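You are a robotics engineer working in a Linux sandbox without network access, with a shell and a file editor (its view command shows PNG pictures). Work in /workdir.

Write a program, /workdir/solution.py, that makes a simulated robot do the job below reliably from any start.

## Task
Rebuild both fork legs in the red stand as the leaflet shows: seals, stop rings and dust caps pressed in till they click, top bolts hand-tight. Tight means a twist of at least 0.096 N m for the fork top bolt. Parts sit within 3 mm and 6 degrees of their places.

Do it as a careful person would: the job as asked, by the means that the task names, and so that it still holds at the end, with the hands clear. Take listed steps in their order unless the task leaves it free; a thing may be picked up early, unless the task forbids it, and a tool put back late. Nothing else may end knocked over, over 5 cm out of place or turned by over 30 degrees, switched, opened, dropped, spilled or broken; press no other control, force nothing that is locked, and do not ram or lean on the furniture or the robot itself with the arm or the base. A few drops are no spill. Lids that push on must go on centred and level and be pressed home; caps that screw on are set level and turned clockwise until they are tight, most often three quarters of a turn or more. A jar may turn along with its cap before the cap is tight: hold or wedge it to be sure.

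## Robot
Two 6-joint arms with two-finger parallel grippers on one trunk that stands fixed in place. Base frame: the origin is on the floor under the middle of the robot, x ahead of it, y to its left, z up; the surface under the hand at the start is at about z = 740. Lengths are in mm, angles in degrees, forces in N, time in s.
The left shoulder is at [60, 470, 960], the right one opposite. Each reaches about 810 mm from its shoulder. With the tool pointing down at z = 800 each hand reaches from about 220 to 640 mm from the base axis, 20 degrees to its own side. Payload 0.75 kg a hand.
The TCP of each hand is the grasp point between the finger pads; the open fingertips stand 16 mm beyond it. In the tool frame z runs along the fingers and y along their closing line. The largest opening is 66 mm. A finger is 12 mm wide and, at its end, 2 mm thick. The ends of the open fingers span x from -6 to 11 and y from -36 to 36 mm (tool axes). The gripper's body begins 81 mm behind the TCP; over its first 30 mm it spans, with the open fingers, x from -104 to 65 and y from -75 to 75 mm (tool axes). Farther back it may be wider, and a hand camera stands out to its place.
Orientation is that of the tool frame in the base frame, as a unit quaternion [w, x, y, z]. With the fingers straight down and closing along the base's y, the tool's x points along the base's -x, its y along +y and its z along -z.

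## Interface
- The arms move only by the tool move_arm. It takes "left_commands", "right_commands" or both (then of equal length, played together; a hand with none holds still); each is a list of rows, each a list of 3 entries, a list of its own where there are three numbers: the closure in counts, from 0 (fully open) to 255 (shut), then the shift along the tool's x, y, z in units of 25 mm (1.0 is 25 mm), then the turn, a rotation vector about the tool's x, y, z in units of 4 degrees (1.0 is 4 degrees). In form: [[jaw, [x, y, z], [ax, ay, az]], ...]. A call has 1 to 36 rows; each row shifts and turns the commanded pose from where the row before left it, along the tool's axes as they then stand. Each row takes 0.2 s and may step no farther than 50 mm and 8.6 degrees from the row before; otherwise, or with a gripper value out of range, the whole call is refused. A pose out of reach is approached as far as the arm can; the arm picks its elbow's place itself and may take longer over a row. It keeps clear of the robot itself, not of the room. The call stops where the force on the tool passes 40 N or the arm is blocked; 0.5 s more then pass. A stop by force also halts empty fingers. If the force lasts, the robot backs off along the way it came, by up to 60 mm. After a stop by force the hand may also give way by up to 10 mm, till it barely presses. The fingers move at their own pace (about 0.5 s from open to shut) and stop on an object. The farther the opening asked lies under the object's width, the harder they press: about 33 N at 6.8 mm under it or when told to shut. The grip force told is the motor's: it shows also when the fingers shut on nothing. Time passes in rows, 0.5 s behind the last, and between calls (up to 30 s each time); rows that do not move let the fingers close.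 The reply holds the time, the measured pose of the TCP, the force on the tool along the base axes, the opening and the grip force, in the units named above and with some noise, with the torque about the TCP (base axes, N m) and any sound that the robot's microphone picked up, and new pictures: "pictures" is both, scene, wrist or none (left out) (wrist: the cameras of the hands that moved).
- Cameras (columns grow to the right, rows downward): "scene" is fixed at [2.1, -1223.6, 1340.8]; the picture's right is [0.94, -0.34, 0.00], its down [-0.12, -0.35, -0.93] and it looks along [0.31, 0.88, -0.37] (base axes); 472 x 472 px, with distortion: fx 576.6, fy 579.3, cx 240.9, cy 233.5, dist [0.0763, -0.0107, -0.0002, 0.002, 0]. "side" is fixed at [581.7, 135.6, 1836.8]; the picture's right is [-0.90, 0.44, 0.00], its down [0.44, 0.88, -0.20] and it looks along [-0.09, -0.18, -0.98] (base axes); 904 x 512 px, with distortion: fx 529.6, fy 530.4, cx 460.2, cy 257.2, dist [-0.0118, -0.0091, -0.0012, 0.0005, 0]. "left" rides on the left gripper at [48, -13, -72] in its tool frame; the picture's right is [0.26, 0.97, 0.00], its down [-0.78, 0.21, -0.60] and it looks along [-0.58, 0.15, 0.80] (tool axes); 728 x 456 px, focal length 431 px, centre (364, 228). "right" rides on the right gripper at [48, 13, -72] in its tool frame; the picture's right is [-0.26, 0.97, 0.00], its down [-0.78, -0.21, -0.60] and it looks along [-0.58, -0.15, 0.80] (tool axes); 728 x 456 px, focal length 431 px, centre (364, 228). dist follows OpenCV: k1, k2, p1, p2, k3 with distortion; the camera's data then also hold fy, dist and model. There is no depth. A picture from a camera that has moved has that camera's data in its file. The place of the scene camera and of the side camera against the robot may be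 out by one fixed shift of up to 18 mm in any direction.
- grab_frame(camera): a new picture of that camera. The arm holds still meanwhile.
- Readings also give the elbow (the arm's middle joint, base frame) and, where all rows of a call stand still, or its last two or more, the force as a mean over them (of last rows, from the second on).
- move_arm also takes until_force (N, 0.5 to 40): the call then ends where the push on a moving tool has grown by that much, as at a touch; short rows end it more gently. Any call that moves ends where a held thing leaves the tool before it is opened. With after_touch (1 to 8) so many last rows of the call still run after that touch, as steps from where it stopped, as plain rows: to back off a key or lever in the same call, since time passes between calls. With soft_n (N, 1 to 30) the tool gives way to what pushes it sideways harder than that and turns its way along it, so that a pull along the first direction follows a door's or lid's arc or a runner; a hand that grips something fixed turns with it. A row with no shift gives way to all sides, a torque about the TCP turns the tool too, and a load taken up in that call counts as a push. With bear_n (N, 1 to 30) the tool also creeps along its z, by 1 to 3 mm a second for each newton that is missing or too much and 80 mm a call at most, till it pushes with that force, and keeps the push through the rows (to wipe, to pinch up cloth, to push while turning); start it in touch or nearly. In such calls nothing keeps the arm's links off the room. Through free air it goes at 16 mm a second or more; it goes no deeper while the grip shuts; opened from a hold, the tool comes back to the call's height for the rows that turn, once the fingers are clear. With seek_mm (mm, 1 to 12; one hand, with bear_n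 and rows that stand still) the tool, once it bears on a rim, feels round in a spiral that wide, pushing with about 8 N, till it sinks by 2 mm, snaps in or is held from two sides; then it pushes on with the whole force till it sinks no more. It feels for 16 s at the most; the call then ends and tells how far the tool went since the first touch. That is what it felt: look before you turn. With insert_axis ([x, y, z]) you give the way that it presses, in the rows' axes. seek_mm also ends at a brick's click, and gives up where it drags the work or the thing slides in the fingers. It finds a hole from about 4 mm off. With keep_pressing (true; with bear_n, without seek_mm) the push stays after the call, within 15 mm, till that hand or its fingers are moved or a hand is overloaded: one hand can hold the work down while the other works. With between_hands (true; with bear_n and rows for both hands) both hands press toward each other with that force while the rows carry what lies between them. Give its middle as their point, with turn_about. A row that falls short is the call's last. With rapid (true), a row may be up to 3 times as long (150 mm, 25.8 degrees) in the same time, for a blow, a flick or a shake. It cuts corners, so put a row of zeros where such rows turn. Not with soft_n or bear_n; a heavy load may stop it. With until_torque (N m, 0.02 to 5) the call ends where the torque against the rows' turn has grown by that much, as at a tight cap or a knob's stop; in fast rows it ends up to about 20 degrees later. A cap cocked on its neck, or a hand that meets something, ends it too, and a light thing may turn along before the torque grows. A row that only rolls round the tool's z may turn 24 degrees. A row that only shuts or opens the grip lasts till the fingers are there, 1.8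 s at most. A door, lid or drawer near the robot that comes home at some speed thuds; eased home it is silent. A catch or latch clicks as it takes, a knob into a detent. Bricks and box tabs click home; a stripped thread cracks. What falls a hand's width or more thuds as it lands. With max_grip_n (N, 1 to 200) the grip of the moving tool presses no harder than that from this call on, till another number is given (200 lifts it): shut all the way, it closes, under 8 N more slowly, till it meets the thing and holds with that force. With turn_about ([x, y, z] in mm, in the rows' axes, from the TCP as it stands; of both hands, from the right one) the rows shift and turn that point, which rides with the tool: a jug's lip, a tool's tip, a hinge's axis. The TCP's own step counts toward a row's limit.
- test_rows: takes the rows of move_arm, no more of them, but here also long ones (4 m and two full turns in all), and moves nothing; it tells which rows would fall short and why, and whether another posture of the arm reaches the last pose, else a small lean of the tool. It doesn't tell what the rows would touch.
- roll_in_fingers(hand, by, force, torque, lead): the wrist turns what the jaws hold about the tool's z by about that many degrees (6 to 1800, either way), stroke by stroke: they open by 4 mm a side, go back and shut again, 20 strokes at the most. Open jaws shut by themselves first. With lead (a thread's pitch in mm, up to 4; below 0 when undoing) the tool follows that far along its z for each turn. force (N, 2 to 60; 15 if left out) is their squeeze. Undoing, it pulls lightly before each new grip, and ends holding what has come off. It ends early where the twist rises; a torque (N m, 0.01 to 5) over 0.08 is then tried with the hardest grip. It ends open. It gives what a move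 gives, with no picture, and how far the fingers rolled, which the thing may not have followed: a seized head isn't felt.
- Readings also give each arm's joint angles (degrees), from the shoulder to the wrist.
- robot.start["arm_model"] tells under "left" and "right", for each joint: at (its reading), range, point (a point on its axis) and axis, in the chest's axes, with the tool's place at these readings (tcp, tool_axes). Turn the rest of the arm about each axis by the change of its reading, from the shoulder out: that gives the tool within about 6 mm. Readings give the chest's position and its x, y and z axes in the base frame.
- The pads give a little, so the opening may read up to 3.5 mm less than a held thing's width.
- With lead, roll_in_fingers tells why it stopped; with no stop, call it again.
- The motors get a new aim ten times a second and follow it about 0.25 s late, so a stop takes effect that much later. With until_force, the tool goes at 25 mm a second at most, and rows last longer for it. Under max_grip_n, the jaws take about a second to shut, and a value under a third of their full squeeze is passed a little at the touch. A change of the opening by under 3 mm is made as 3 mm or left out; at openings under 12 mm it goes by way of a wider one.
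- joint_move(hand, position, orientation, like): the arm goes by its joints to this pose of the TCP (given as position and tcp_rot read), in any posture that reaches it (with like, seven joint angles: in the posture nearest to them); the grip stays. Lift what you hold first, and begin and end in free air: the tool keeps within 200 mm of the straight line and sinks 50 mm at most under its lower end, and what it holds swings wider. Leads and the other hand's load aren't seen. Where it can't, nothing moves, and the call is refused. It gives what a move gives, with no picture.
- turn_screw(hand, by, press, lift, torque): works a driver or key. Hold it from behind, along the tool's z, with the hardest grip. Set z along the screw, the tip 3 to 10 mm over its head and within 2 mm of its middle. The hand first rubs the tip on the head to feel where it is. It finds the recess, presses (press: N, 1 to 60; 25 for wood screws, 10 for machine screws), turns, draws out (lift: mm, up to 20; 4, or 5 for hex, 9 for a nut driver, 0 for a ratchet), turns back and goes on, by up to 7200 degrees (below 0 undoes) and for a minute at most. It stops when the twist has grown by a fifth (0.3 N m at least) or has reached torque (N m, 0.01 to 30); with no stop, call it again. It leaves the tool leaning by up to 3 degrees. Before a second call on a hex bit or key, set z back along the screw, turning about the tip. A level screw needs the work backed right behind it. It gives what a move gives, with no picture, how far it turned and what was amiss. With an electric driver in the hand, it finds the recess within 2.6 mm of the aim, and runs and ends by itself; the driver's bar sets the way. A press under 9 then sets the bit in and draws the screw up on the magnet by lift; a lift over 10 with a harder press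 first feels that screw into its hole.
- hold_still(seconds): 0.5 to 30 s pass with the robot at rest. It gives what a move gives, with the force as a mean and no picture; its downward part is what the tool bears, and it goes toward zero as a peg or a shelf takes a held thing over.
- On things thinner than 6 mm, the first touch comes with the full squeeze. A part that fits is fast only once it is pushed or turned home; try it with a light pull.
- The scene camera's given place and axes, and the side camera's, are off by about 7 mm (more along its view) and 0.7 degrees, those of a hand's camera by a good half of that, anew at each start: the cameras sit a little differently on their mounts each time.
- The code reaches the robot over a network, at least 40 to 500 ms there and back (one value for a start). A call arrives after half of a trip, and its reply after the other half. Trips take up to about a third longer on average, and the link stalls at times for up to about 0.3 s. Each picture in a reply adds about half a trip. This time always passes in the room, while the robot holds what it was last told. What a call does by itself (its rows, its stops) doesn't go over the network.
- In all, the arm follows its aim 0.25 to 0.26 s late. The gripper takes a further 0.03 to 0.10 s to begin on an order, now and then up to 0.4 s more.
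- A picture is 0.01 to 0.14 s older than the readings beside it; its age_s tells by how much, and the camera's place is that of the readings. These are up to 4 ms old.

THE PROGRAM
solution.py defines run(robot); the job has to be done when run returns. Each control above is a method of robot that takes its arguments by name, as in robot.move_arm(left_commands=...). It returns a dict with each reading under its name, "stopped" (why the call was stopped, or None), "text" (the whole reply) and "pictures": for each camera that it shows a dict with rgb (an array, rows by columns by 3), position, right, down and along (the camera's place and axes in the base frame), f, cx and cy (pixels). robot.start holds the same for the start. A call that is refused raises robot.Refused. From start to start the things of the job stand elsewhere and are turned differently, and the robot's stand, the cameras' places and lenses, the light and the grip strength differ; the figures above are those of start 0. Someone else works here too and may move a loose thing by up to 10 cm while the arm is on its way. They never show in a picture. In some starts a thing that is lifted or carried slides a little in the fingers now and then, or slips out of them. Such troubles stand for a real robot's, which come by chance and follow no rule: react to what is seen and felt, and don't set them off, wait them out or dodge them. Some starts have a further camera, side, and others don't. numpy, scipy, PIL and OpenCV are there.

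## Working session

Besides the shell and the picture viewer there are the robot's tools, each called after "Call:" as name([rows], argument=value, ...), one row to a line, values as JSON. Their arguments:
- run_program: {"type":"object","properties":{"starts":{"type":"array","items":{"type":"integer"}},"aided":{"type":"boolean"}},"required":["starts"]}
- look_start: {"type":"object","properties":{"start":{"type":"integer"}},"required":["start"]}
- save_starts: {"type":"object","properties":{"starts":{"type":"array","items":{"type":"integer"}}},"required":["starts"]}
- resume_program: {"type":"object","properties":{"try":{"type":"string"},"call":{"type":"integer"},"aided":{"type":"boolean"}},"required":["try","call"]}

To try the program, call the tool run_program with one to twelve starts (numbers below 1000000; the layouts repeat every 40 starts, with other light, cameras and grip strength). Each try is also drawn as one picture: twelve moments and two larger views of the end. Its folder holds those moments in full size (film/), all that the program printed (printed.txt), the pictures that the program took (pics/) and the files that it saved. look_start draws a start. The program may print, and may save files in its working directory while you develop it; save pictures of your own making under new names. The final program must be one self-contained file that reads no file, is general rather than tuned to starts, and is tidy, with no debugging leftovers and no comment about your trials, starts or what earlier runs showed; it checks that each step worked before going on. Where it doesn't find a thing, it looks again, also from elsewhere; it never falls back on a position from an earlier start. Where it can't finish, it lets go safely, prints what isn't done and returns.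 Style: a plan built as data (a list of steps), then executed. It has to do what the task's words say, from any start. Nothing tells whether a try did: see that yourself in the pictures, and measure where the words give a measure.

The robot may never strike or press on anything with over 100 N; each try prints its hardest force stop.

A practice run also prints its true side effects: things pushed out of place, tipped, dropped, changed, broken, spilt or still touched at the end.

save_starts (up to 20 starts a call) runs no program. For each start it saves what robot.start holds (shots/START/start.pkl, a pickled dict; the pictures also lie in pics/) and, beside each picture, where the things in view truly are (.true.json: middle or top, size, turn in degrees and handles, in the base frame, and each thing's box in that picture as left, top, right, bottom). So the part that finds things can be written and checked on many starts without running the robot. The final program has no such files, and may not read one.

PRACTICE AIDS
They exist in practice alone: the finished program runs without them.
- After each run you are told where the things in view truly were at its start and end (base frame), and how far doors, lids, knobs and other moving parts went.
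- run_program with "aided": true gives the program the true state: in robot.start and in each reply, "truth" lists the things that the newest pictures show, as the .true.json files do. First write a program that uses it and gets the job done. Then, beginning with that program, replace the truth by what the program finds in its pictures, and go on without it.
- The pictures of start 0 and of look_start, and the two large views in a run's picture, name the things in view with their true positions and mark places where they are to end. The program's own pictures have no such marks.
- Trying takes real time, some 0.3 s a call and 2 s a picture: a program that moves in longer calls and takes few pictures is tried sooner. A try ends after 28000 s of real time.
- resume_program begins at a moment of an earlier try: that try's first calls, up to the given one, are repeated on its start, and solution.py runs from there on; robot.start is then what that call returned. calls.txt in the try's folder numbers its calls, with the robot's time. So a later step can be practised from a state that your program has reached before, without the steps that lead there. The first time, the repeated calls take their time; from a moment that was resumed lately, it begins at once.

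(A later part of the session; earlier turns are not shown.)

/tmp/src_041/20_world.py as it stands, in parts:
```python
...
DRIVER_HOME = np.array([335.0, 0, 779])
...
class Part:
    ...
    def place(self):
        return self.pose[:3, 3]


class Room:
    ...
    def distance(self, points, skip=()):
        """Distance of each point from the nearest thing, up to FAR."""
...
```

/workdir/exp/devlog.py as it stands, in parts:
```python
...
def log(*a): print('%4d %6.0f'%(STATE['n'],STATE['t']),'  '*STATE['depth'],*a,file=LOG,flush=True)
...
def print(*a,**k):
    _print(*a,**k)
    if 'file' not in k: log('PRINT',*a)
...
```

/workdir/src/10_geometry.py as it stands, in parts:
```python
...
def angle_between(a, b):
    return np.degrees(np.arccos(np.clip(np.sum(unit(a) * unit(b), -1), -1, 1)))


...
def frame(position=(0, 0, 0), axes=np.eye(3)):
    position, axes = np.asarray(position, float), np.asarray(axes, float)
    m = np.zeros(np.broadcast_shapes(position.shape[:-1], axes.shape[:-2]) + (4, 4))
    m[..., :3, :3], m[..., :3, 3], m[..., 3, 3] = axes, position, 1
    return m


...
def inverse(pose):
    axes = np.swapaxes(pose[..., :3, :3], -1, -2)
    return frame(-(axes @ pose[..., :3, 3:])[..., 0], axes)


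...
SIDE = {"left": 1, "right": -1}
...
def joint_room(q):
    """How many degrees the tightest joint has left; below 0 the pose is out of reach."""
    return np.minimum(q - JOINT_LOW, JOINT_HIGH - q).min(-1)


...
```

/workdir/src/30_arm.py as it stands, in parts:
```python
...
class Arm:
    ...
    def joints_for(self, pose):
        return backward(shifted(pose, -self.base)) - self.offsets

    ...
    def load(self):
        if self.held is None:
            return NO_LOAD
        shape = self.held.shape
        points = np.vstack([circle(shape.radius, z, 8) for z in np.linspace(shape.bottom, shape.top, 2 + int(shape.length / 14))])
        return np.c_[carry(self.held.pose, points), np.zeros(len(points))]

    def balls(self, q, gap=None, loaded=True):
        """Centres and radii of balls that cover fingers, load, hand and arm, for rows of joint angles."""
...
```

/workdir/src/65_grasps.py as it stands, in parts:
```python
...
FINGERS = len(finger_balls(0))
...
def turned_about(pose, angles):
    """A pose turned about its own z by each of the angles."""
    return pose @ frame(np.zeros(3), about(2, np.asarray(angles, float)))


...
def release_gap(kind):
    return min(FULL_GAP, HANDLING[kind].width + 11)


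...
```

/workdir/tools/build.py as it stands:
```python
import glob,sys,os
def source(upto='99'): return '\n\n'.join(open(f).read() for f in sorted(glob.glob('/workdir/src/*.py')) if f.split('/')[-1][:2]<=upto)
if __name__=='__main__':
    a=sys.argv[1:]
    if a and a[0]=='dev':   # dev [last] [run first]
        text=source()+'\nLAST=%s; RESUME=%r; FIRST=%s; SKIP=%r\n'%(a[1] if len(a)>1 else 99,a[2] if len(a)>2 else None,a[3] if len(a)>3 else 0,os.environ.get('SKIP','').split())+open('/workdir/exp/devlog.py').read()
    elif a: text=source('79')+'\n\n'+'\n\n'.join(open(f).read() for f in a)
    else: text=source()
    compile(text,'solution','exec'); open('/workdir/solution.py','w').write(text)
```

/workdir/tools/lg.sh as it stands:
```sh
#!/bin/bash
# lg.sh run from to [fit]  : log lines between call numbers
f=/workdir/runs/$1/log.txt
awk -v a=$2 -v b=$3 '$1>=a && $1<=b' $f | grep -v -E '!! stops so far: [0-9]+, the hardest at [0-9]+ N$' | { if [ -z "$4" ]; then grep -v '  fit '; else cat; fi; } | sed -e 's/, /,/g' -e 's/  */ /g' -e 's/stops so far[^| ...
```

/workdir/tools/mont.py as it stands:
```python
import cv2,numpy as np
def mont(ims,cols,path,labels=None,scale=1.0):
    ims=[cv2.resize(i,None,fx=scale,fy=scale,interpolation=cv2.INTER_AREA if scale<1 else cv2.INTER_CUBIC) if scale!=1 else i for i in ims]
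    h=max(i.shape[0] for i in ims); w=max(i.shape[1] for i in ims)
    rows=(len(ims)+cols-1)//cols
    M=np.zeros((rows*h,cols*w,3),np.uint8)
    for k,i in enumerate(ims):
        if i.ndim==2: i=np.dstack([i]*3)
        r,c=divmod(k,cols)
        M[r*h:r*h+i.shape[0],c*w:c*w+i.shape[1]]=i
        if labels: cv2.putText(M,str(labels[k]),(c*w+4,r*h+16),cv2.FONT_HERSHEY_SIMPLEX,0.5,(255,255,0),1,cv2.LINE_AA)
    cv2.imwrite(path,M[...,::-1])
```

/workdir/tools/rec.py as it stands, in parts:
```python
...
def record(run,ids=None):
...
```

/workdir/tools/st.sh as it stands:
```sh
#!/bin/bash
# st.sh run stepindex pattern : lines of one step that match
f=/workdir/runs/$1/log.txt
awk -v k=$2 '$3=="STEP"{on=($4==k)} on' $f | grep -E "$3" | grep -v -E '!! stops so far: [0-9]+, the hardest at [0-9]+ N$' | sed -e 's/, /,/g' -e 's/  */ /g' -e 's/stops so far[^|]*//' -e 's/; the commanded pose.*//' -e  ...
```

```bash
cd /workdir; awk '$1==374||$1==402||$1==405||$1==420||$1==471' runs/042_start0/log.txt | grep -E 'fit \(' | sed -e 's/  */ /g' | cut -c1-110; cat tools/rec.py | head -30
```

```text
 374 1174 fit (v139) tube top moved [-0.4, -0.4, -2.4] turn 0.0 share 0.72 67
 374 1174 fit (v140) tube top moved [-0.3, -0.5, -0.2] turn 0.0 share 0.55 83
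 374 1174 fit (v139 v140) cap moved [-0.2, -0.1, -2.3] turn 1.1 share 0.54 251
 374 1174 fit (v139 v140) cap moved [0.3, -2.1, 2.8] turn 16.1 share 0.49 229
 402 1245 fit (v147) tube top moved [0.2, -0.2, -0.9] turn 0.0 share 0.71 60
 402 1245 fit (v148) tube top moved [0.1, 0.7, -0.3] turn 0.0 share 0.64 69
 402 1245 fit (v147 v148) cap moved [0.2, -0.5, -1.1] turn 3.1 share 0.52 245
 402 1245 fit (v147 v148) cap moved [0.2, -1.2, -0.3] turn 6.6 share 0.51 237
 402 1245 fit (v147 v148) cap moved [0.5, -2.2, -0.2] turn 14.6 share 0.51 237
 405 1255 fit (v149) tube top moved [0.1, -0.7, 0.8] turn 0.0 share 0.70 59
 405 1255 fit (v150) tube top moved [1.8, -0.0, -0.0] turn 0.0 share 0.82 32
 405 1255 fit (v149 v150) cap moved [-0.4, 0.9, 0.2] turn 0.8 share 0.52 241
 405 1255 fit (v149 v150) cap moved [-0.2, 0.5, 0.9] turn 4.8 share 0.49 221
 405 1255 fit (v149 v150) cap moved [0.2, -0.7, 1.0] turn 12.6 share 0.49 221
 420 1297 fit (v157) tube top moved [-0.0, -1.7, 0.7] turn 0.0 share 0.56 70
 420 1297 fit (v158) tube top moved [-0.0, 0.1, -0.6] turn 0.0 share 0.65 71
 420 1297 fit (v157 v158) cap moved [-0.0, 0.1, 0.5] turn 0.7 share 0.58 266
 471 1440 fit (v175) tube top moved [-0.8, -0.6, -0.2] turn 0.0 share 0.29 23
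 471 1440 fit (v176) tube top moved [0.1, 0.4, -0.2] turn 0.0 share 0.72 78
 471 1440 fit (v175 v176) cap moved [-0.0, -0.1, -0.3] turn 0.2 share 0.50 234
 471 1440 fit (v175 v176) cap moved [0.2, -0.9, -0.4] turn 7.1 share 0.50 232
from dev import *
def record(run,ids=None):
    V={}
    with open(f'/workdir/runs/{run}/record.pkl','rb') as f:
        while True:
            try: s=pickle.load(f)
            except Exception: break
            if ids is None or s['id'] in ids:
                v=fake(cv2.imdecode(s['png'],1),s['camera'],s['mount'],s['gap'],s['other_tool'],s['other_gap']); v.s=s; v.id=s['id']; V[s['id']]=v
    return V
def crop(v,centre,size=40,px=300,gamma=.75):
    uv=v.project(np.array([centre],float))[0]; d=norm(v.camera[:3,3]-centre); r=size*430/d
    M=np.array([[px/2/r,0,px/2-uv[0]*px/2/r],[0,px/2/r,px/2-uv[1]*px/2/r]])
    im=cv2.warpAffine((255*(v.rgb/255.)**gamma).astype(np.uint8),M,(px,px),flags=cv2.INTER_CUBIC)
    cv2.putText(im,'v%d n%d'%(v.id,v.s['n']),(3,14),0,.45,(255,255,0),1); return im
if __name__=='__main__':
    run=sys.argv[1]; c=[float(x) for x in sys.argv[2].split(',')]; ids=[int(x) for x in sys.argv[3:]]
    V=record(run,ids); mont([crop(V[i],np.array(c[:3]),*c[3:4]) if c[0] else cv2.resize(V[i].rgb,None,fx=.6,fy=.6,interpolation=cv2.INTER_AREA) for i in ids],4 if c[0] else 3,'/workdir/view/a.png')
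```

```bash
cd /workdir/tools; OMP_NUM_THREADS=1 timeout 100 python3 rec.py 042_start0 465,60,1068,42 139 147 149 175 140 148 150 176
```

```text
(no output)
```

View /workdir/view/a.png

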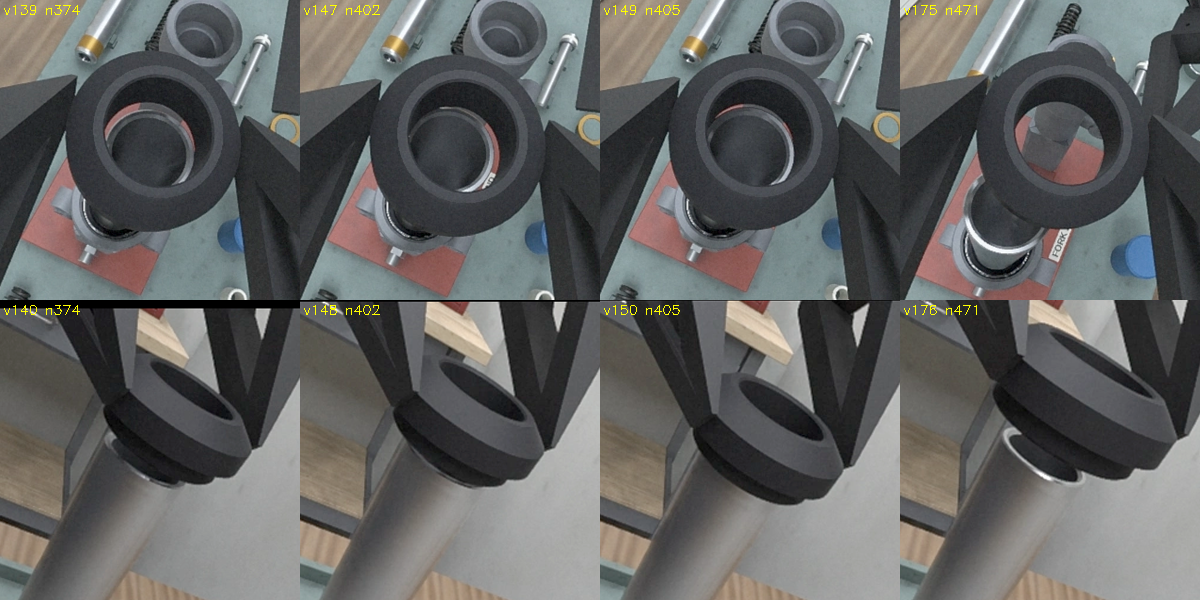

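```bash
cd /workdir; for s in 0 1 7 15 19 25; do for k in 4 13; do echo -n "== $s/$k: "; tools/st.sh 042_start$s $k 'PRINT|set_gap.* 41.50|!!|< enter|dip|< centre|DONE|find_cap|push' | sed -e 's/PRINT.*: /P:/' -e 's/ F \[.*//' -e 's/stopped in row//' -e 's/([a-z]* hand): the held thing left the tool/LEFT/' -e 's/set_gap [a-z]* 41.50 gap/grip/' -e 's/point \[[^,]*,[^,]*,/z/' -e 's/< centre -> False/cF/' -e 's/< centre -> True/cT/' -e 's/the cap is no longer in the [a-z]* hand/lost/' -e 's/the [a-z]* hand finds no way to put the cap down/noway/' | cut -d' ' -f2- | cut -c1-60 | tr -d ']' | tr '\n' ';' | cut -c1-900; echo; done; done
```

```text
== 0/4:  !!  3 LEFT; P:lost; !!  3 LEFT; P:lost; grip 41.9 force 3.4; cT; dip 9.63 z1065 gap 41.9/2.3; dip 4 z1065.1 gap 41.9/3.2; < enter -> False; cF; cF; cF; cF; P:noway; cT; dip 10.00 z1065.2 gap 41.9/2.7; dip 4 z1065.4 gap 41.9/2.7; < enter -> False; cT; dip 10.00 z1065.6 gap 41.9/3.1; dip 4 z1065 gap 41.9/2.6; < enter -> False; cT; dip 9.61 z1064.8 gap 41.9/2.5; dip 4 z1064.4 gap 41.9/3.5; < enter -> False; cT; dip 8.50 z1064.3 gap 41.9/3.2; dip 4 z1063.8 gap 41.9/2.8; < enter -> False; cT; dip 9.25 z1062.8 gap 41.9/3.2; dip 4 z1061.9 gap 41.9/2.8; < enter -> False; P:noway; cT; dip 9.33 z1065.2 gap 41.9/2.9; dip 4 z1065.2 gap 41.9/2.9; < enter -> False; cT; dip 10.00 z1065.2 gap 41.9/3; dip 4 z1065.1 gap 41.9/3.2; < enter -> False; cT; dip 10.00 z1064 gap 41.9/2.9; dip 4 z1062.6 gap 41.9/2.7; < enter -> False; cF; cT; dip 9.42 z1064.4 gap 41.9/2.7; dip 4 z1064.5 gap 41.9/3.4; < enter -> F

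== 0/13:  grip 43.9 force 10.3; cT; dip 10.00 z1064.7 gap 44.1/10.7; dip 4 z1063.4 gap 44.1/11; < enter -> False; cT; dip 9.30 z1063 gap 44.1/11.1; dip 4 z1060.3 gap 44.1/9.8; < enter -> True; > find_cap right (v543 v544); < find_cap -> True; dip 6 z974 gap 30/0; !! heard: snap; push [4,4,8 z974 [0,-1,-1 z974.7; DONE 13 right cap;

== 1/4:  grip 42.6 force 3.2; !!  7 LEFT; P:lost; !!  3 LEFT; P:lost; grip 42.3 force 4.3; cT; dip 10.00 z1064 gap 42/3.3; dip 4 z1063.4 gap 42/2.6; < enter -> False; cF; cF; cF; cF; P:noway; cF; cF; cF; cF; cF; dip 4.62 z757.2 gap 42/3.1; P:the cap does not go into its mouth; grip 42 force 3.2; cT; dip 8.66 z1063.6 gap 42/3.1; dip 4 z1062.6 gap 42/2.9; < enter -> False; cT; dip 10.00 z1064.8 gap 42/2.6; dip 4 z1064.5 gap 43.8/8.8; < enter -> False; cT; dip 8.93 z1060.7 gap 44.1/10.9; < enter -> True; > find_cap right (v293 v294); < find_cap -> True; dip 6 z974.1 gap 30/0.2; !! heard: snap; push [3,5,7 z972.5 [-1,-1,-1 z973.2; DONE 4 right cap;

== 1/13: 
== 7/4:  grip 42.2 force 3.9; cT; dip 9.66 z1064.6 gap 42.2/2.9; dip 4 z1064 gap 42.2/3.9; < enter -> False; cT; dip 8.30 z1063.4 gap 42.2/3.2; dip 4 z1062.6 gap 42.2/3.7; < enter -> False; cT; dip 8.13 z1062.9 gap 41.8/2.5; dip 4 z1061 gap 42.2/3; < enter -> False; cT; dip 9.05 z1063.1 gap 41.8/2.8; dip 4 z1060.1 gap 41.8/1.9; < enter -> True; !!  4 LEFT; P:lost; > find_cap right (v194 v195); < find_cap -> True; !!  17 (right hand): the force on the tool passed its limit; !!  4 (right hand): the force on the tool passed its limit ; P:the force on the tool passed its limit at 47 N (the readi; !!  17 (right hand): the force on the tool passed its limit; !! heard: pop |  4 (right hand): the force on the tool pass; P:the force on the tool passed its limit at 42 N (the readi; !! heard: snap,thud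; DONE 4 right cap;

== 7/13:  !! right hand out of reach,approached as far as the arm can; grip 42.2 force 2.9; !! right hand out of reach,approached as far as the arm can; !! right hand out of reach,approached as far as the arm can; !! right hand out of reach,approached as far as the arm can; cF; cT; dip 8.84 z1063.9 gap 41.8/3.3; dip 4 z1062.6 gap 41.8/3.5; < enter -> False; cT; dip 10.00 z1064.5 gap 42.2/3; dip 4 z1064.5 gap 41.8/2.8; < enter -> False; cT; dip 9.60 z1066 gap 42.2/3.4; dip 4 z1065.9 gap 42.2/2.7; < enter -> False; cT; dip 10.00 z1064.3 gap 41.8/3; dip 4 z1063.8 gap 41.8/3; < enter -> False; !! right hand out of reach,approached as far as the arm can; P:noway; !! right hand out of reach,approached as far as the arm can; !! right hand out of reach,approached as far as the arm can; !! right hand out of reach,approached as far as the arm can; cT; dip 10.00 z1065.9 gap 41.8/3.5; dip 4 z1065.6 gap 41.8/

== 15/4:  grip 42.2 force 3; cT; dip 10.00 z1065 gap 41.8/3.1; dip 4 z1064.8 gap 42.2/2.8; < enter -> False; cF; cT; dip 9.23 z1063.8 gap 42.2/3; dip 4 z1063.6 gap 42.2/2.8; < enter -> False; cT; dip 10.00 z1064.5 gap 42.2/2.7; dip 4 z1063.8 gap 42.2/2.6; < enter -> False; cT; dip 10.00 z1064.7 gap 42.2/3.6; dip 4 z1063.2 gap 42.2/2.9; < enter -> False; P:noway; cT; dip 8.34 z1064.9 gap 42.2/2.8; dip 4 z1064.4 gap 42.2/2.9; < enter -> False; cT; dip 10.00 z1065.4 gap 42.2/3.3; dip 4 z1064.7 gap 42.2/2.9; < enter -> False; cT; dip 9.99 z1064.6 gap 42.2/2.8; dip 4 z1064.7 gap 42.2/3.1; < enter -> False; cT; dip 10.00 z1065.9 gap 42.2/3.2; dip 4 z1065 gap 42.2/3.6; < enter -> False; cT; dip 9.34 z1064.7 gap 42.2/3.2; dip 4 z1064.6 gap 42.2/2.9; < enter -> False; P:noway; cT; dip 9.70 z1065 gap 41.8/2.7; dip 4 z1064.8 gap 42.2/3.1; < enter -> False; cT; dip 8.98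 z1064.1 gap 41.8/3; dip 4 z1063.5 gap 

== 15/13: 
== 19/4:  !!  3 LEFT; P:lost; grip 41.8 force 2.8; cT; dip 8.77 z1064.9 gap 41.8/2.6; dip 4 z1064.7 gap 41.8/2.9; < enter -> False; cT; dip 8.29 z1062.1 gap 41.8/2.9; dip 4 z1061.7 gap 41.8/2.7; < enter -> False; cT; dip 8.66 z1062 gap 41.8/2.9; dip 4 z1061 gap 41.8/3; < enter -> False; cT; dip 8.86 z1062.8 gap 41.8/3.2; dip 4 z1062.7 gap 41.8/3.4; < enter -> False; cF; dip 5.15 z760.2 gap 41.8/3.1; P:the cap does not go into its mouth; grip 42 force 3.9; cT; dip 8.39 z1065.1 gap 42/4.1; dip 4 z1064.9 gap 42/3.6; < enter -> False; cT; dip 9.88 z1066 gap 42/3.3; dip 4 z1065.5 gap 42/3.5; < enter -> False; cT; dip 9.51 z1064.5 gap 41.8/3.5; dip 4 z1064.3 gap 41.8/3.8; < enter -> False; cT; dip 10.00 z1066.2 gap 42/3.9; dip 4 z1066.3 gap 42/3.6; < enter -> False; cT; dip 8.99 z1062.2 gap 41.8/2.7; dip 4 z1061.4 gap 41.8/3.7; < enter -> False; P:noway; cT; dip 10.00 z1065.3 gap 42/3.6; dip 4 z1065.4 

== 19/13: 
== 25/4:  grip 41.8 force 3.3; cT; dip 8.73 z1064.4 gap 42/3.2; dip 4 z1064.3 gap 42/3; < enter -> False; cT; dip 9.10 z1065.1 gap 42/3.3; dip 4 z1064.9 gap 42/3.5; < enter -> False; cT; dip 10.00 z1065.9 gap 42/2.9; dip 4 z1064.7 gap 42/3.4; < enter -> False; cT; dip 8.42 z1065 gap 42/3; dip 4 z1066.1 gap 42/3.2; < enter -> False; cT; dip 10.00 z1064.7 gap 41.8/2.6; dip 4 z1064 gap 41.8/3.2; < enter -> False; dip 4.73 z756.6 gap 42/3.2; P:the cap does not go into its mouth; grip 41.8 force 3.1; cT; dip 10.00 z1062.4 gap 42/3.4; dip 4 z1062.2 gap 42/3.2; < enter -> False; cT; dip 9.75 z1062.3 gap 42/2.6; dip 4 z1062.1 gap 42/2.9; < enter -> True; !! heard: thud,thud; > find_cap right (v194 v195); < find_cap -> False; P:the cap has not gone into its place; P:the hands find no way to take the cap; P:the hands find no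 way to take the cap; P:the hands find no way to take the cap; P:the hands find no 

== 25/13:  !! right hand out of reach,approached as far as the arm can; !!  3 LEFT; P:lost; !! right hand out of reach,approached as far as the arm can; !! right hand out of reach,approached as far as the arm can; !! right hand out of reach,approached as far as the arm can; !! right hand out of reach,approached as far as the arm can; !!  3 LEFT; P:lost; !! right hand out of reach,approached as far as the arm can; !! right hand out of reach,approached as far as the arm can; !! right hand out of reach,approached as far as the arm can; !! right hand out of reach,approached as far as the arm can; !!  2 LEFT; P:lost; !! right hand out of reach,approached as far as the arm can; !! right hand out of reach,approached as far as the arm can; !! right hand out of reach,approached as far as the arm can; !! right hand out of reach,approached as far as the arm can; grip 42 force 3.3; !! right hand out of reach,
```

```bash
cd /workdir/tools; cat > /tmp/t2.py <<'E'
import sys; sys.path.insert(0,'/workdir/tools')
from dev import *
for run in [0,1,7,15,19,25]:
    last=None; k=0
    with open(f'/workdir/runs/042_start{run}/record.pkl','rb') as f:
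        while True:
            try: s=pickle.load(f)
            except Exception: break
            if s['held'] and s['held'][0]=='cap':
                k=k+1 if last and s['n']-last<60 else 0; last=s['n']
                if k==2:
                    p=s['held'][1]; print(run,s['n'],s['hand'][0],'gap %.1f'%s['gap'],'centre',p[:3,3].round(1),'tilt %.0f'%angle_between(p[:3,2],-Z),'side %.1f'%np.degrees(p[1,2]))
            elif last and s['n']-last>25: last=None
E
OMP_NUM_THREADS=1 timeout 200 python3 /tmp/t2.py
```

```text
0 374 l gap 41.9 centre [-2.   0.2 12.6] tilt 50 side -0.0
0 1383 r gap 44.1 centre [ 0.6 -0.1 12.3] tilt 69 side 0.9
1 342 r gap 42.0 centre [-2.  -0.1 12. ] tilt 46 side 0.5
7 457 r gap 42.2 centre [-3.8 -0.1 16.8] tilt 40 side -0.3
7 960 l gap 42.2 centre [-1.5  0.4 12.9] tilt 54 side -1.0
15 404 r gap 42.2 centre [-3.1 -0.1 12.3] tilt 46 side -0.1
19 622 l gap 41.8 centre [-1.3  0.2 12.5] tilt 46 side -0.4
25 298 r gap 41.8 centre [-2.3 -0.1 11.9] tilt 42 side -0.5
25 800 l gap 42.0 centre [-1.9  0.4 13.5] tilt 45 side 0.9
```

```bash
cd /workdir; n=$(grep -m1 'out of reach' runs/042_start25/log.txt | awk '{print $1}'); W=170 tools/lg.sh 042_start25 $((n-8)) $((n+1)) | grep -v -E 'spot|refit' | tail -14; n=$(grep -m1 '64 N' runs/042_start25/log.txt | awk '{print $1}');  W=170 tools/lg.sh 042_start25 $((n-3)) $((n+3)) | grep -v -E 'spot|refit'| tail -9; echo; W=170 tools/lg.sh 042_start7 0 22 | grep -E 'travel|!!|PRINT' | tail -12
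```

```text
 652 1873 glide left -> None miss [-0.2,0.7,0.2] | q [-50,39,102,-87,27,-60] gap 50.8/0 F [-3,3,-1]
 653 1875 settle left -> True 1 calls,miss [0,0.6,-0]
 654 1876 set_gap left 0.00 -> None gap 34.8 force 33
 655 1880 glide left -> None miss [0.8,-2.2,1] | q [-50,33,102,-77,28,-71] gap 34.8/33.1 F [2,-2,-1] held [335,-5,827.9]^[-0.6,-0,57.3]
 656 1881 find_in_hand left -> True held [335,-5.4,828.4]^[-0.6,0.4,57.3] tip [335.3,-5.7,798.4] bases [-0,-0,0] [0,0,-0]
 656 1881 < take -> True 
 656 1881 > lead_in left
 656 1881 > bring_over left
 657 1888 travel left -> None | q [-33,26,73,-43,61,-106] gap 34.8/33.5 F [7,-5,0] held [464,59.9,1015.7]^[0.6,-0.1,57.3] miss [0,0.3,-0.1,-0.1,0.5,-0]
 658 1897 !! right hand out of reach,approached as far as the arm can: row 22 (row 22: the arm can't take that pose from this posture; short by 34 mm and 7 degrees)
 659 1898 !! right hand out of reach,approached as far as the arm can: row 1 (row 1: the arm can't take that pose from this posture; short by 37 mm and 6 degrees)
 659 1898 travel right -> None | q [48,-51,90,-94,70,37] gap 66.1/0 F [-2,-4,-10] miss [-19.9,-87.4,-5.6,29.3,9.9,74.1]
 659 1898 < bring_over -> (left right) 
 659 1898 > gauge (left right)
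1015 2752 glide left -> None miss [1.2,0.2,-2.9] | q [-38,10,71,-26,46,-144] gap 19.4/33.4 F [8,-5,5] held [466.8,64.6,1140.4]^[0.9,-3.4,57.2]
1015 2752 > set_down left ([394,180,761]^[0,57.3,0])
1016 2756 !! right hand out of reach,approached as far as the arm can: row 15 (row 15: joint 6 at its end (1 is at the shoulder); short by 36 mm and 7 degrees) | stopped 
1016 2756 PRINT left leg,damper into the tube,head up: the right arm was stopped in row 16 (right hand): the force on the tool passed its limit at 64 N (the readings are 
1016 2756 > recover 
1017 2758 glide left -> None miss [2.1,-1.1,-10.3] | q [-38,10,71,-26,46,-144] gap 19.4/33.1 F [4,-1,-1] held [467.5,63.7,1132.2]^[2,-4,57.1]
1018 2760 set_gap right 66.00 -> None gap 66.1 force 0.4
1019 2763 > lead_in left
1019 2763 > bring_over left

 1 5 travel right -> None | q [-2,-25,95,2,75,-1] gap 66.1/0.1 F [3,-2,4] miss [-1.8,-0.4,0.3,1.7,-0.4,-1.4]
 2 8 travel left -> None | q [-43,14,69,-13,81,-49] gap 66.1/0.1 F [4,-5,1] miss [0,0.2,-0.1,-0.1,0,-0.2]
 4 14 travel left -> None | q [-47,20,75,-9,93,-46] gap 66.1/0 F [-1,2,-2] miss [0.1,-0.1,-0.6,0,0.2,0.2]
 6 21 travel left -> None | q [-15,-10,118,9,55,102] gap 66.1/0.1 F [8,-3,2] miss [0.3,-0.2,-0.4,-0.8,0.1,0.8]
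 8 27 travel left -> None | q [-66,23,73,10,88,32] gap 66.1/0 F [-2,5,-2] miss [0.1,0.2,-0.1,0.5,0.4,-0.1]
 11 37 travel left -> None | q [-30,32,73,-42,47,-72] gap 66.1/0.2 F [9,-5,3] miss [-0.1,0.4,-0.2,-0.6,-0.1,0.4]
 13 45 travel left -> None | q [9,26,72,-19,73,-165] gap 66.1/0 F [18,3,3] miss [0.2,0.5,0.9,-0.5,-0.8,0.2]
 15 50 travel left -> None | q [-10,10,100,-15,36,-113] gap 66.1/0 F [10,-2,0] miss [0.1,-0.2,0.4,-0.1,0.4,0]
 17 59 travel left -> None | q [-19,3,104,1,101,49] gap 66.1/0 F [2,-1,0] miss [0,-0.8,0.4,-0.1,-0.2,-0.2]
 19 68 travel left -> None | q [-38,43,51,-17,55,163] gap 66.1/0 F [-13,10,-4] miss [-0.1,0.1,0.2,0.3,0,0]
```

```bash
cd /workdir; W=150 tools/lg.sh 042_start7 21 34 | grep -E 'travel|!!|PRINT' | head -8;  W=150 tools/lg.sh 042_start12 0 44 | grep -E 'travel|!!|PRINT' | grep -B1 -A5 -m1 '!!'; echo; grep -h 'passed its limit' runs/042_start7/log.txt | grep '!!' | awk '{print $1}' | tr '\n' ' '; echo; W=180 tools/lg.sh 042_start7 509 540 | grep -v -E 'spot|set_gap' | head -24
```

```text
 26 113 travel left -> None | q [-36,52,35,-21,54,-151] gap 66.1/0 F [-17,14,-5] miss [-0.2,1.5,-1.8,0.7,0.6,-1.3]
 28 118 !! stopped in row 13 (left hand): the force on the tool passed its limit at 40 N (the readings are from after the stop)
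 29 124 !! stopped in row 27 (left hand): the force on the tool passed its limit at 40 N (the readings are from after the stop)
 30 126 !! stopped in row 9 (left hand): the force on the tool passed its limit at 40 N (the readings are from after the stop)
 31 129 !! stopped in row 10 (left hand): the force on the tool passed its limit at 40 N (the readings are from after the stop)
 31 129 PRINT finding the parts: the left arm does not get on
 32 134 travel left -> None | q [-27,3,91,-38,57,-122] gap 66.1/0 F [6,-2,0] miss [0.6,-0.9,0,-0.7,-0,0.7]
 34 142 travel left -> None | q [-55,28,65,-3,100,-52] gap 66.1/0.1 F [-3,4,-3] miss [-0.4,-0.4,-0.8,0.2,0.3,-0.4]
 29 117 travel left -> None | q [-46,49,28,1,83,3] gap 66/0.1 F [16,-16,6] miss [-0.3,1.7,-1.4,0.6,0.7,-0.1]
 31 121 !! stopped in row 7 (left hand): the force on the tool passed its limit at 40 N (the readings are from after the stop)
 32 122 !! stopped in row 6 (left hand): the force on the tool passed its limit at 40 N (the readings are from after the stop)
 33 125 !! stopped in row 8 (left hand): the force on the tool passed its limit at 40 N (the readings are from after the stop)
 34 127 !! stopped in row 7 (left hand): the force on the tool passed its limit at 40 N (the readings are from after the stop)
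 34 127 PRINT finding the parts: the left arm does not get on
 37 135 travel left -> None | q [-47,16,65,-11,81,-52] gap 66/0 F [11,-11,6] miss [-0.2,-0.2,-0.2,0.1,-0.1,0]

28 29 30 31 525 526 535 536 1302 
 509 1419 dip 4 -> None point [468.8,-60.8,1060.1] | q [52,19,70,-31,68,-120] gap 41.8/1.9 F [9,12,8] held [468.7,-60.6,1068.6]^[-0.8,1.7,57.3]
 509 1419 > gauge (right left)
 510 1420 find_in_hand right -> True held [468.2,-60.5,1068.3]^[4.7,0.9,57.1] tip [467.5,-60.6,1059.8] TRUE far bases [-0.9,0.1,2.2] [-2.8,0.1,-0.1]
 510 1420 < gauge -> True held [468.2,-60.5,1068.2]^[4.9,0.9,57.1] tip [467.5,-60.6,1059.7] TRUE far bases [-0.9,0.1,2.2] [-2.8,0.2,-0.3]
 510 1420 < enter -> True 
 511 1425 !! stopped in row 4 (right hand): the held thing left the tool
 511 1425 PRINT right leg,dust cap over the tube and pressed home: the cap is no longer in the right hand
 511 1425 > recover 
 513 1430 > trace right
 513 1430 > inspect right cap@[468.3,-60.6,1065.5]^[2.4,0.5,57.2]
 514 1435 travel right -> None | q [57,13,76,-38,68,-25] gap 66.1/0.1 F [4,5,1] miss [-0.3,-0.2,-0.5,0.1,0.2,0.1]
 515 1436 refit (v194 v195) cap -> (cap@[467.8,-59.3,1065]^[5.6,14.5,55.2] 0.55) TRUE [472,-61,1070] tilt 30 yaw -140
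 515 1436 refit (v194 v195) cap -> (cap@[467.8,-61.9,1066.4]^[5.5,4.2,56.9] 0.60) TRUE [472,-61,1070] tilt 30 yaw -140
 515 1436 > find_cap right (v194 v195)
 516 1446 travel right -> None | q [67,26,96,-82,73,-15] gap 66.1/0 F [-1,0,-1] miss [-0.1,-0.2,-0.1,-0.1,-0.3,-0]
 517 1447 refit (v194 v195 v196) cap -> (cap@[466.3,-60.1,1065.7]^[-0.8,0.3,57.3] 0.53) TRUE [472,-61,1070] tilt 30 yaw -140
 517 1447 < find_cap -> True 
 517 1447 < inspect -> True 
 518 1456 travel left -> None | q [1,-25,96,-1,75,0] gap 66.1/0.1 F [2,-2,4] miss [0.7,-0.5,0.5,-1,-0.4,0.5]
 519 1464 travel right -> None | q [64,7,88,-52,64,-101] gap 46/0.1 F [-2,-4,-3] miss [0.2,-0.6,0,-0.2,-0,0.4]
 521 1470 glide right -> None miss [-0.5,0.8,-2.4] | q [57,13,82,-50,60,-106] gap 46/0.1 F [-4,-6,-6]
 523 1473 glide right -> None miss [1.1,-0.4,3.4] | q [57,13,82,-50,60,-106] gap 46/0 F [0,2,-1]
 525 1479 !! stopped in row 17 (right hand): the force on the tool passed its limit at 40 N (the readings are from after the stop)
 525 1479 glide right -> stopped in row 17 (right miss [6.3,-0.1,95] | q [57,12,88,-59,54,-97] gap 30.8/2.9 F [-3,-5,-2]
```

```bash
cd /workdir; for s in 0 5 7 15; do for n in $(grep -E 'PRINT.*(seal|ring) is no longer' runs/042_start$s/log.txt | awk '{print $1}'); do echo "== $s $n"; awk -v n=$n '$1<=n' runs/042_start$s/log.txt | grep -E 'plan_pick|refit|set_gap|!! st' | grep -v 'stops so far' | tail -5 | grep -v -E 'refit.*XX' | awk 'NR!=2' | sed -e 's/, /,/g' -e 's/  */ /g' -e 's/\.0\b//g' -e 's/ -> None//' | cut -d' ' -f4- | cut -c1-135; done; done
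```

```text
== 0 1035
(v402) washer -> (washer@[465.3,-59.3,939.2]^[0.3,1.1,57.3] 0.76) TRUE [466,-60,940] tilt 0 yaw -178
(v404) seal -> (seal@[276.2,-293.6,748.8]^[-16.2,-0.6,55] 0.87) TRUE [276,-294,750] tilt 17 yaw -59
(v405) seal -> (seal@[276.3,-293.8,749.2]^[-16.5,-0.4,54.9] 0.85) TRUE [276,-294,750] tilt 17 yaw -59
right 32 gap 32.2 force 0.5
== 5 487
refit (v148) washer -> (washer@[465.5,-59.8,939.5]^[1.5,1.2,57.3] 0.72) TRUE [465,-60,940] tilt 0 yaw -166
refit (v150) seal -> (seal@[327.7,-205.4,753.5]^[-1,0.9,57.3] 0.83) TRUE [327,-205,754] tilt 0 yaw -90
refit (v151) seal -> (seal@[327.3,-204.9,754.1]^[-1.3,0.8,57.3] 0.82) TRUE [327,-205,754] tilt 0 yaw -90
set_gap right 32 gap 32.1 force 1.3
== 7 245
refit (v50) washer -> (washer@[464.5,-59.5,939.7]^[-0.9,0.7,57.3] 0.70) TRUE [465,-60,940] tilt 0 yaw -89
refit (v52) seal -> (seal@[340.1,-172.9,754.2]^[0,0.1,57.3] 0.86) TRUE [340,-173,754] tilt 0 yaw 69
refit (v53) seal -> (seal@[340.2,-172.8,754.1]^[-0.1,0.2,57.3] 0.86) TRUE [340,-173,754] tilt 0 yaw 69
set_gap right 32 gap 32.3 force 1.1
== 7 261
refit (v97 v98) seal -> (seal@[465,-59.9,960.3]^[-14,-1.9,55.5] 0.77) TRUE [465,-60,960] tilt 15 yaw 109
refit (v99) seal -> (seal@[466.6,-59.2,958.2]^[-13.7,-2.5,55.6] 0.74) TRUE [465,-60,960] tilt 15 yaw 109
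refit (v100) seal -> (seal@[464.7,-59.7,960.3]^[-15.2,-1.8,55.2] 0.73) TRUE [465,-60,960] tilt 15 yaw 109
set_gap right 32 gap 41.4 force 31
== 7 272
refit (v101) seal -> (seal@[464.9,-60.1,960.1]^[-12.1,-0.6,56] 0.66) TRUE [465,-60,960] tilt 12 yaw 111
refit (v102) seal -> (seal@[465.9,-60.3,958]^[-11.7,0.6,56.1] 0.74) TRUE [465,-60,960] tilt 12 yaw 111
refit (v103) seal -> (seal@[464.1,-60,960.1]^[-13.3,-0,55.7] 0.75) TRUE [465,-60,960] tilt 12 yaw 111
set_gap right 32 gap 41 force 30.3
== 15 102
refit (v39) washer -> (washer@[465.9,-59.7,939.5]^[0.6,0.8,57.3] 0.77) TRUE [465,-60,940] tilt 0 yaw 176
refit (v41) seal -> (seal@[279.1,-262.6,749.7]^[-18,-0.6,54.4] 0.80) TRUE [279,-263,751] tilt 19 yaw 7
refit (v42) seal -> (seal@[279,-262.9,750.3]^[-18.1,-0.6,54.4] 0.79) TRUE [279,-263,751] tilt 19 yaw 7
set_gap right 32 gap 32.3 force 1.1
== 15 249
plan_pick right ring@[327,-270,763.6]^[0,-0,57.3] -> cost 0.3 gap 52 tilt 38 roll 180 
refit (v97) ring -> (ring@[327.3,-269.7,763.9]^[-0.1,-0.1,57.3] 0.67) TRUE [327,-270,764] tilt 0 yaw -90
set_gap right 0.00 gap 35 force 9.6
!! stopped in row 4 (right hand): the held thing left the tool; the commanded pose is now the measured one
== 15 1226
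(v439) seal -> (seal@[465.1,58.5,961.4]^[4.7,-18.5,54] 0.54) TRUE [465,60,952] tilt 37 yaw -9
(v440) seal -> (seal@[465.5,58.8,959.4]^[-0.8,-12.7,55.9] 0.53) TRUE [465,60,952] tilt 37 yaw -9
(v441) seal -> (seal@[465.3,58.6,959.3]^[-2.9,-16.1,54.9] 0.51) TRUE [465,60,952] tilt 37 yaw -9
left 32 gap 34.2 force 7.2
```

```bash
cd /workdir; P='PRINT|set_gap|!!|< enter|dip|< centre|find_in_hand|< gauge|glide|push'; tools/st.sh 042_start5 10 "$P" | head -6;  echo; tools/st.sh 042_start7 1 "$P" | awk '$1>=238 && $1<=246' | tail -9; echo;  tools/st.sh 042_start0 10 "$P" | awk '$1>=1028 && $1<=1036' | tail -6; echo; tools/st.sh 042_start15 1 "$P" | awk '$1>=97 && $1<=103' | tail -3; for s in 0 1 5 7 15 19 25; do echo -n "$s: "; for k in 1 10; do tools/st.sh 042_start$s $k '< enter|< centre -> F|PRINT|heard' | sed -e 's/PRINT.*: /P:/' -e 's/< enter -> //' -e 's/< centre -> False/cF/' -e 's/!! heard: //' | cut -d' ' -f2- | cut -c1-12| tr -d ' ' | head -14 | tr '\n' ';'; echo -n ' || '; done; echo; done
```

```text
449  glide right miss [0.2,-0.1,2.2] gap 54.7/0 F [-3,-8,1]
451  glide right miss [0.8,-0.3,0.4] gap 54.7/0 F [-2,-6,2]
454  set_gap right 32 gap 32.1 force 1.3
455  glide right miss [-0.1,-0.3,-3.7] gap 32.2/1.4 F [3,4,0] held [327.2,-205.2,795.7]^[-1.5,0.9]
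456  find_in_hand right -> True held [328.4,-205.2,788.7]^[-2.9,2.2] tip [328.7,-205.4,783.7] TRUE [327,-205,793] tilt 1
461  find_in_hand right -> True held [463.7,-58.8,996.2]^[-0.5,0.4] tip [463.7,-58.8,991.2] TRUE [463,-60,1000] tilt 3

238  find_in_hand right -> True held [466,-60.4,968.4]^[6.8,-1.5,56.9] tip [465.4,-60.2,963.4] TRUE [467,-60,968] tilt 7
238  < gauge -> True held [465.9,-60.4,968.4]^[7,-1.5,56.9] tip [465.3,-60.3,963.4] TRUE [467,-60,968] tilt 7
245  PRINT right leg,oil seal pressed till it clicks: the seal is no longer in the right hand
246  set_gap left 66.00 gap 66.1 force 0

1029  set_gap right 32 gap 32.2 force 0.5
1030  glide right miss [1.2,0.6,0.6] gap 32.2/1 F [1,-1,-3] held [277.7,-292.9,794.8]^[-16.7,-0.3,54.8]
1031  find_in_hand right -> True held [277.8,-292.8,791.1]^[-16.1,-2.4,54.9] tip [279.2,-292.6,786.3] TRUE [278,-293,796] tilt 18
1035  PRINT right leg,oil seal pressed till it clicks: the seal is no longer in the right hand
1036  set_gap left 66.00 gap 65.5 force 0

97  find_in_hand right -> True held [281.2,-261.9,792.3]^[-19.6,-2.1,53.8] tip [282.9,-261.7,787.7] TRUE [281,-262,796] tilt 20
102  PRINT right leg,oil seal pressed till it clicks: the seal is no longer in the right hand
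0: True;False;False;True;snap; || P:theseal;False;False;False;True;snap; || 
1: True;True;snap; || False;True;P:thedrive;P:thedrive;P:thedrive;P:thedrive;P:thedrive;thud;False;False;True;snap;P:theleft;P:theleft; || 
5: True;True;snap; || P:theseal;False;True;snap; || 
7: False;False;False;P:theseal;P:theseal;P:theseal;True;snap; || True;True;snap; || 
15: P:theseal;True;snap; || True;P:theseal;P:theseal;P:thedrive;False;False;True;snap; || 
19: False;False;cF;False;cF;P:theseal;P:theseal;True;snap; ||  || 
25: True;True;snap; || True;True;snap; || 
```

```bash
cd /workdir; P='PRINT|set_gap|!!|< enter|dip|< gauge|push'; W=140 tools/st.sh 042_start5 10 "$P" | head -22 | sed -e 's/held \[[^ ]*^/^/' -e 's/< gauge -> True//' -e 's/ held \[.*//' ; awk '$1>=486 && $1<=492' runs/042_start5/log.txt | grep -E 'fit \(|spot|settle' | sed -e 's/  */ /g' | cut -c1-120 | head -9; echo;  W=140 tools/st.sh 042_start0 1 "$P" | head -16 | sed -e 's/held \[[^ ]*^/^/' -e 's/< gauge -> True//' -e 's/ held \[.*//'
```

```text
454  set_gap right 32 gap 32.1 force 1.3
461   ^[-0.6,0.5] tip [463.8,-58.8,991.2] TRUE [463,-60,1000] tilt 3
463   ^[3.9,0.7] tip [464.3,-61.3,971.3] TRUE [464,-62,977] tilt 3
470   ^[2.5,0.1] tip [465.4,-61,965.7] TRUE [465,-60,971] tilt 3
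477   ^[2.1,0.1] tip [465.3,-58.8,963.3] TRUE [465,-58,968] tilt 3
484   ^[-0.4,-0.5] tip [465.2,-58.3,960.4] TRUE [464,-59,970] tilt 3
487  PRINT right leg,oil seal pressed till it clicks: the seal is no longer in the right hand
488  set_gap right 42.00 gap 42 force 0.2
500  set_gap right 0.00 gap 34.8 force 32.7
505  !! left hand out of reach,approached as far as the arm can: row 19 (row 19: the arm would meet the robot's body; short by 4 mm and 2 de
507   ^[0.2,-0.1] tip [463.3,-59.7,991.9]
509   ^[-0.2,-0.2] tip [466.5,-61.6,971.7]
516   ^[0.8,1.3] tip [464.9,-60.5,960.3]
520   ^[0.4,0.9] tip [464.8,-60.3,964.6]
521  dip 9.12 point [464.2,-60.4,960.9] gap 34.8/32.9 F [0,0,0] ^[0.7,1.2]
522  dip 4 point [463.8,-60.8,960.2] gap 34.8/33.2 F [-1,-1,-2] ^[0.6,1.5]
524  push [8,7,5] z959.8 [1,0,-2] z959.9
526  push [4,4,5] z959.4 [-3,-3,-2] z959.8
527   ^[0.6,1.1] tip [463.9,-61.2,959.7]
527  < enter -> False
529   ^[0.9,1.3] tip [463.1,-61.8,969.4]
536   ^[0.7,1.4] tip [464.8,-60.2,963.8]
 486 1372 settle right -> True 2 calls, miss [0.3, -0.1, -0.6]
 487 1373 fit (v163) leg moved [0.3, -0.5, 1.5] turn 0.0 share 0.70 42
 487 1373 fit (v164) leg moved [0.2, -0.0, 0.1] turn 0.0 share 0.80 169
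 487 1373 fit (v163 v164) seal moved [-0.1, 0.2, 0.2] turn 1.4 share 0.50 171
 487 1373 fit (v163 v164) seal moved [-0.3, 0.7, -0.1] turn 1.4 share 0.48 166
 491 1383 fit (v165) leg moved [-0.8, -0.0, -0.5] turn 0.0 share 0.58 114
 491 1383 fit (v166) leg moved [0.0, -0.0, 0.1] turn 0.0 share 0.63 150
 491 1383 fit (v165 v166) seal moved [0.5, -0.5, 0.8] turn 3.8 share 0.66 233
 491 1383 refit (v165 v166) seal -> (seal@[465.5, -60.0, 960.0]^[9.8, 10.8, 55.4] 0.75) TRUE [465.0, -60.0, 960.0] tilt 

113  set_gap left 32 gap 32.2 force 0.7
118   ^[0.2,-1.3] tip [467.8,63,993] TRUE [467,63,998] tilt 2
120   ^[-1.1,-2.3] tip [466.7,61.7,969] TRUE [465,61,974] tilt 0
127   ^[1.8,0.5] tip [463.1,60.7,959.8] TRUE [462,61,965] tilt 1
133   ^[0.6,-0.6] tip [465.7,60.5,965.1] TRUE [465,60,970] tilt 1
140   ^[0.6,-0.2] tip [464.9,59.6,964.2] TRUE [464,59,969] tilt 1
141  dip 7.19 point [465.9,60.2,957.4] gap 32.2/1 F [-5,2,-2] ^[0.8,-0.5]
142   ^[1.6,0.2] tip [464.9,59.7,955.3] TRUE [465,60,962] tilt 1
142  < enter -> True
143  set_gap left 48 gap 48.3 force 0
155  set_gap left 0.00 gap 34.6 force 33
160   ^[0.8,0.1] tip [462.3,59.5,986.8]
162   ^[0.4,0.9] tip [464.5,59.4,969.7]
169   ^[0.8,1.4] tip [464.7,59.1,964.9]
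172   ^[-0,1] tip [465.4,60.3,965.2]
173  dip 9.69 point [466.2,59.7,961.5] gap 34.6/32.9 F [3,-2,2] ^[0.4,1]
```

```bash
cd /workdir; awk '$1>=118 && $1<=142' runs/042_start0/log.txt | grep -E 'fit \(.*leg|< gauge|settle|glide' | sed -e 's/  */ /g' -e 's/, /,/g' -e 's/held \[[^ ]* tip/tip/' -e 's/ yaw [-0-9.]*//' -e 's/turn 0.0//' -e 's/ gap.*//' | cut -d' ' -f2,4- | cut -c1-150
```

```text
118 fit (v48) leg moved [0.3,0.2,0.6]  share 0.77 75
118 fit (v49) leg moved [-1.4,-0.8,0.2]  share 0.68 148
118 < gauge -> True tip [467.8,63.0,993.0] TRUE [467.0,63.0,998.0] tilt 2 bases [-0.2,-0.2,-0.3] [1.5,0.9,-0.2]
119 glide left -> None miss [1.0,0.8,-0.4] | q [-32,28,77,-46,58,-101]
120 fit (v50) leg moved [-0.0,-0.0,1.2]  share 0.82 66
120 fit (v51) leg moved [0.3,0.1,0.0]  share 0.70 129
120 < gauge -> True tip [466.7,61.7,969.0] TRUE [465.0,61.0,974.0] tilt 0 bases [-0.1,-0.1,-1.2] [1.2,0.8,-0.3]
126 settle left -> False 6 calls,miss [-1.4,1.5,-3.4]
127 fit (v52) leg moved [0.0,0.1,0.0]  share 0.78 69
127 fit (v53) leg moved [-0.2,0.2,0.1]  share 0.66 111
127 < gauge -> True tip [463.1,60.7,959.8] TRUE [462.0,61.0,965.0] tilt 1 bases [-0.0,-0.2,-1.1] [1.4,0.6,-0.4]
132 settle left -> True 5 calls,miss [0.3,-0.1,0.2]
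133 fit (v54) leg moved [-0.1,-0.1,0.5]  share 0.78 62
133 fit (v55) leg moved [-0.3,-0.3,-0.0]  share 0.71 124
133 < gauge -> True tip [465.7,60.5,965.1] TRUE [465.0,60.0,970.0] tilt 1 bases [0.0,-0.1,-1.5] [1.7,1.0,-0.4]
139 settle left -> True 6 calls,miss [-0.1,-0.4,0.2]
140 fit (v56) leg moved [0.2,-0.1,-0.0]  share 0.84 66
140 fit (v57) leg moved [0.1,-0.1,-0.1]  share 0.68 118
140 < gauge -> True tip [464.9,59.6,964.2] TRUE [464.0,59.0,969.0] tilt 1 bases [-0.1,-0.0,-1.5] [1.7,1.1,-0.4]
142 fit (v58) leg moved [0.4,0.1,-0.1]  share 0.70 64
142 fit (v59) leg moved [0.1,0.1,0.1]  share 0.66 103
142 < gauge -> True tip [464.9,59.7,955.3] TRUE [465.0,60.0,962.0] tilt 1 bases [-0.5,-0.2,-1.3] [1.6,1.0,-0.5]
```

```bash
cd /workdir/tools; cat > state.py <<'E'
from dev import *
import types
def load(run,index):
    class L(pickle.Unpickler):
        def persistent_load(s,i): return None if i in('robot','none') else globals()[i[6:]]
        def find_class(s,mod,name): return globals()[name] if name in globals() and not mod.startswith('numpy') else super().find_class(mod,name)
    return L(open(f'/workdir/runs/{run}/state{index}.pkl','rb')).load()[0]
def last_view(run,n,hand):
    best=None
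    with open(f'/workdir/runs/{run}/record.pkl','rb') as f:
        while True:
            try: s=pickle.load(f)
            except Exception: break
            if s['n']>n: break
            if s['hand']==hand: best=s
    return best
E
cat > /tmp/t3.py <<'E'
import sys,subprocess; sys.path.insert(0,'/workdir/tools')
from state import *
for run,step,word in ((0,4,'cap'),(1,4,'cap'),(15,4,'cap'),(1,10,'driver'),(19,5,'damper'),(7,5,'damper')):
    run='042_start%d'%run
    l=next(l for l in open(f'/workdir/runs/{run}/log.txt') if 'PRINT' in l and ('put the %s down'%word in l or word+' sits' in l)); n=int(l.split()[0]); hand=l.split()[3]
    m=load(run,step); s=last_view(run,n,hand); arm=m.arms[hand]; kind,p=s['held']; arm.held=Part(kind,p)
    rests=m.rests(arm,kind) if kind!='driver' else [frame(DRIVER_HOME)]
    if kind=='driver': m.room.parts=[x for x in m.room.parts if x.kind!='driver']
    if kind=='damper': m.room.parts=[x for x in m.room.parts if not(x.kind=='damper' and x.place[1]*SIDE[hand]>0)]; rests=m.rests(arm,kind)
    tools=np.array([turned_about(r,np.arange(-180,180,6)) for r in rests])@inverse(p); q=arm.joints_for(tools); ok=joint_room(q)>0
    c,r=arm.balls(q[ok],release_gap(kind),False); cl=arm.room.distance(c)-r
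    print(run,n,hand,kind,'centre',p[:3,3].round(1),'axis',p[:3,2].round(2),'rests',[x[:3,3].round().tolist() for x in rests][:2],'reach',ok.sum(),'fingers',cl[:,:FINGERS].min(1).max(initial=-99).round(1),'body',cl[:,FINGERS:].min(1).max(initial=-99).round(1))
E
OMP_NUM_THREADS=1 timeout 250 python3 /tmp/t3.py
```

```text
042_start0 562 left cap centre [-2.3  0.3 12.3] axis [ 0.86 -0.01 -0.51] rests [[380.0, 320.0, 758.0], [360.0, 60.0, 758.0]] reach 88 fingers 7.2 body -18.8
042_start1 515 right cap centre [-0.8 -0.2 10.3] axis [ 0.8   0.02 -0.6 ] rests [[400.0, -300.0, 758.0], [340.0, -60.0, 758.0]] reach 104 fingers 4.3 body -3.8
042_start15 562 right cap centre [-4.6 -0.3 13.3] axis [ 0.84 -0.   -0.54] rests [[420.0, -260.0, 758.0], [340.0, -60.0, 758.0]] reach 77 fingers 9.8 body -9.5
042_start1 1307 left driver centre [7.4 0.4 3.8] axis [ 0.84 -0.01 -0.54] rests [[335.0, 0.0, 779.0]] reach 20 fingers 16.0 body -4.6
042_start19 1364 left damper centre [-20.1   4.4  45.7] axis [ 0.54 -0.09 -0.84] rests [[394.0, 180.0, 761.0]] reach 30 fingers 4.2 body 11.9Traceback (most recent call last):
  File "/tmp/t3.py", line 6, in <module>
    m=load(run,step); s=last_view(run,n,hand); arm=m.arms[hand]; kind,p=s['held']; arm.held=Part(kind,p)
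                                                                 ^^^^^^
TypeError: cannot unpack non-iterable NoneType object
```

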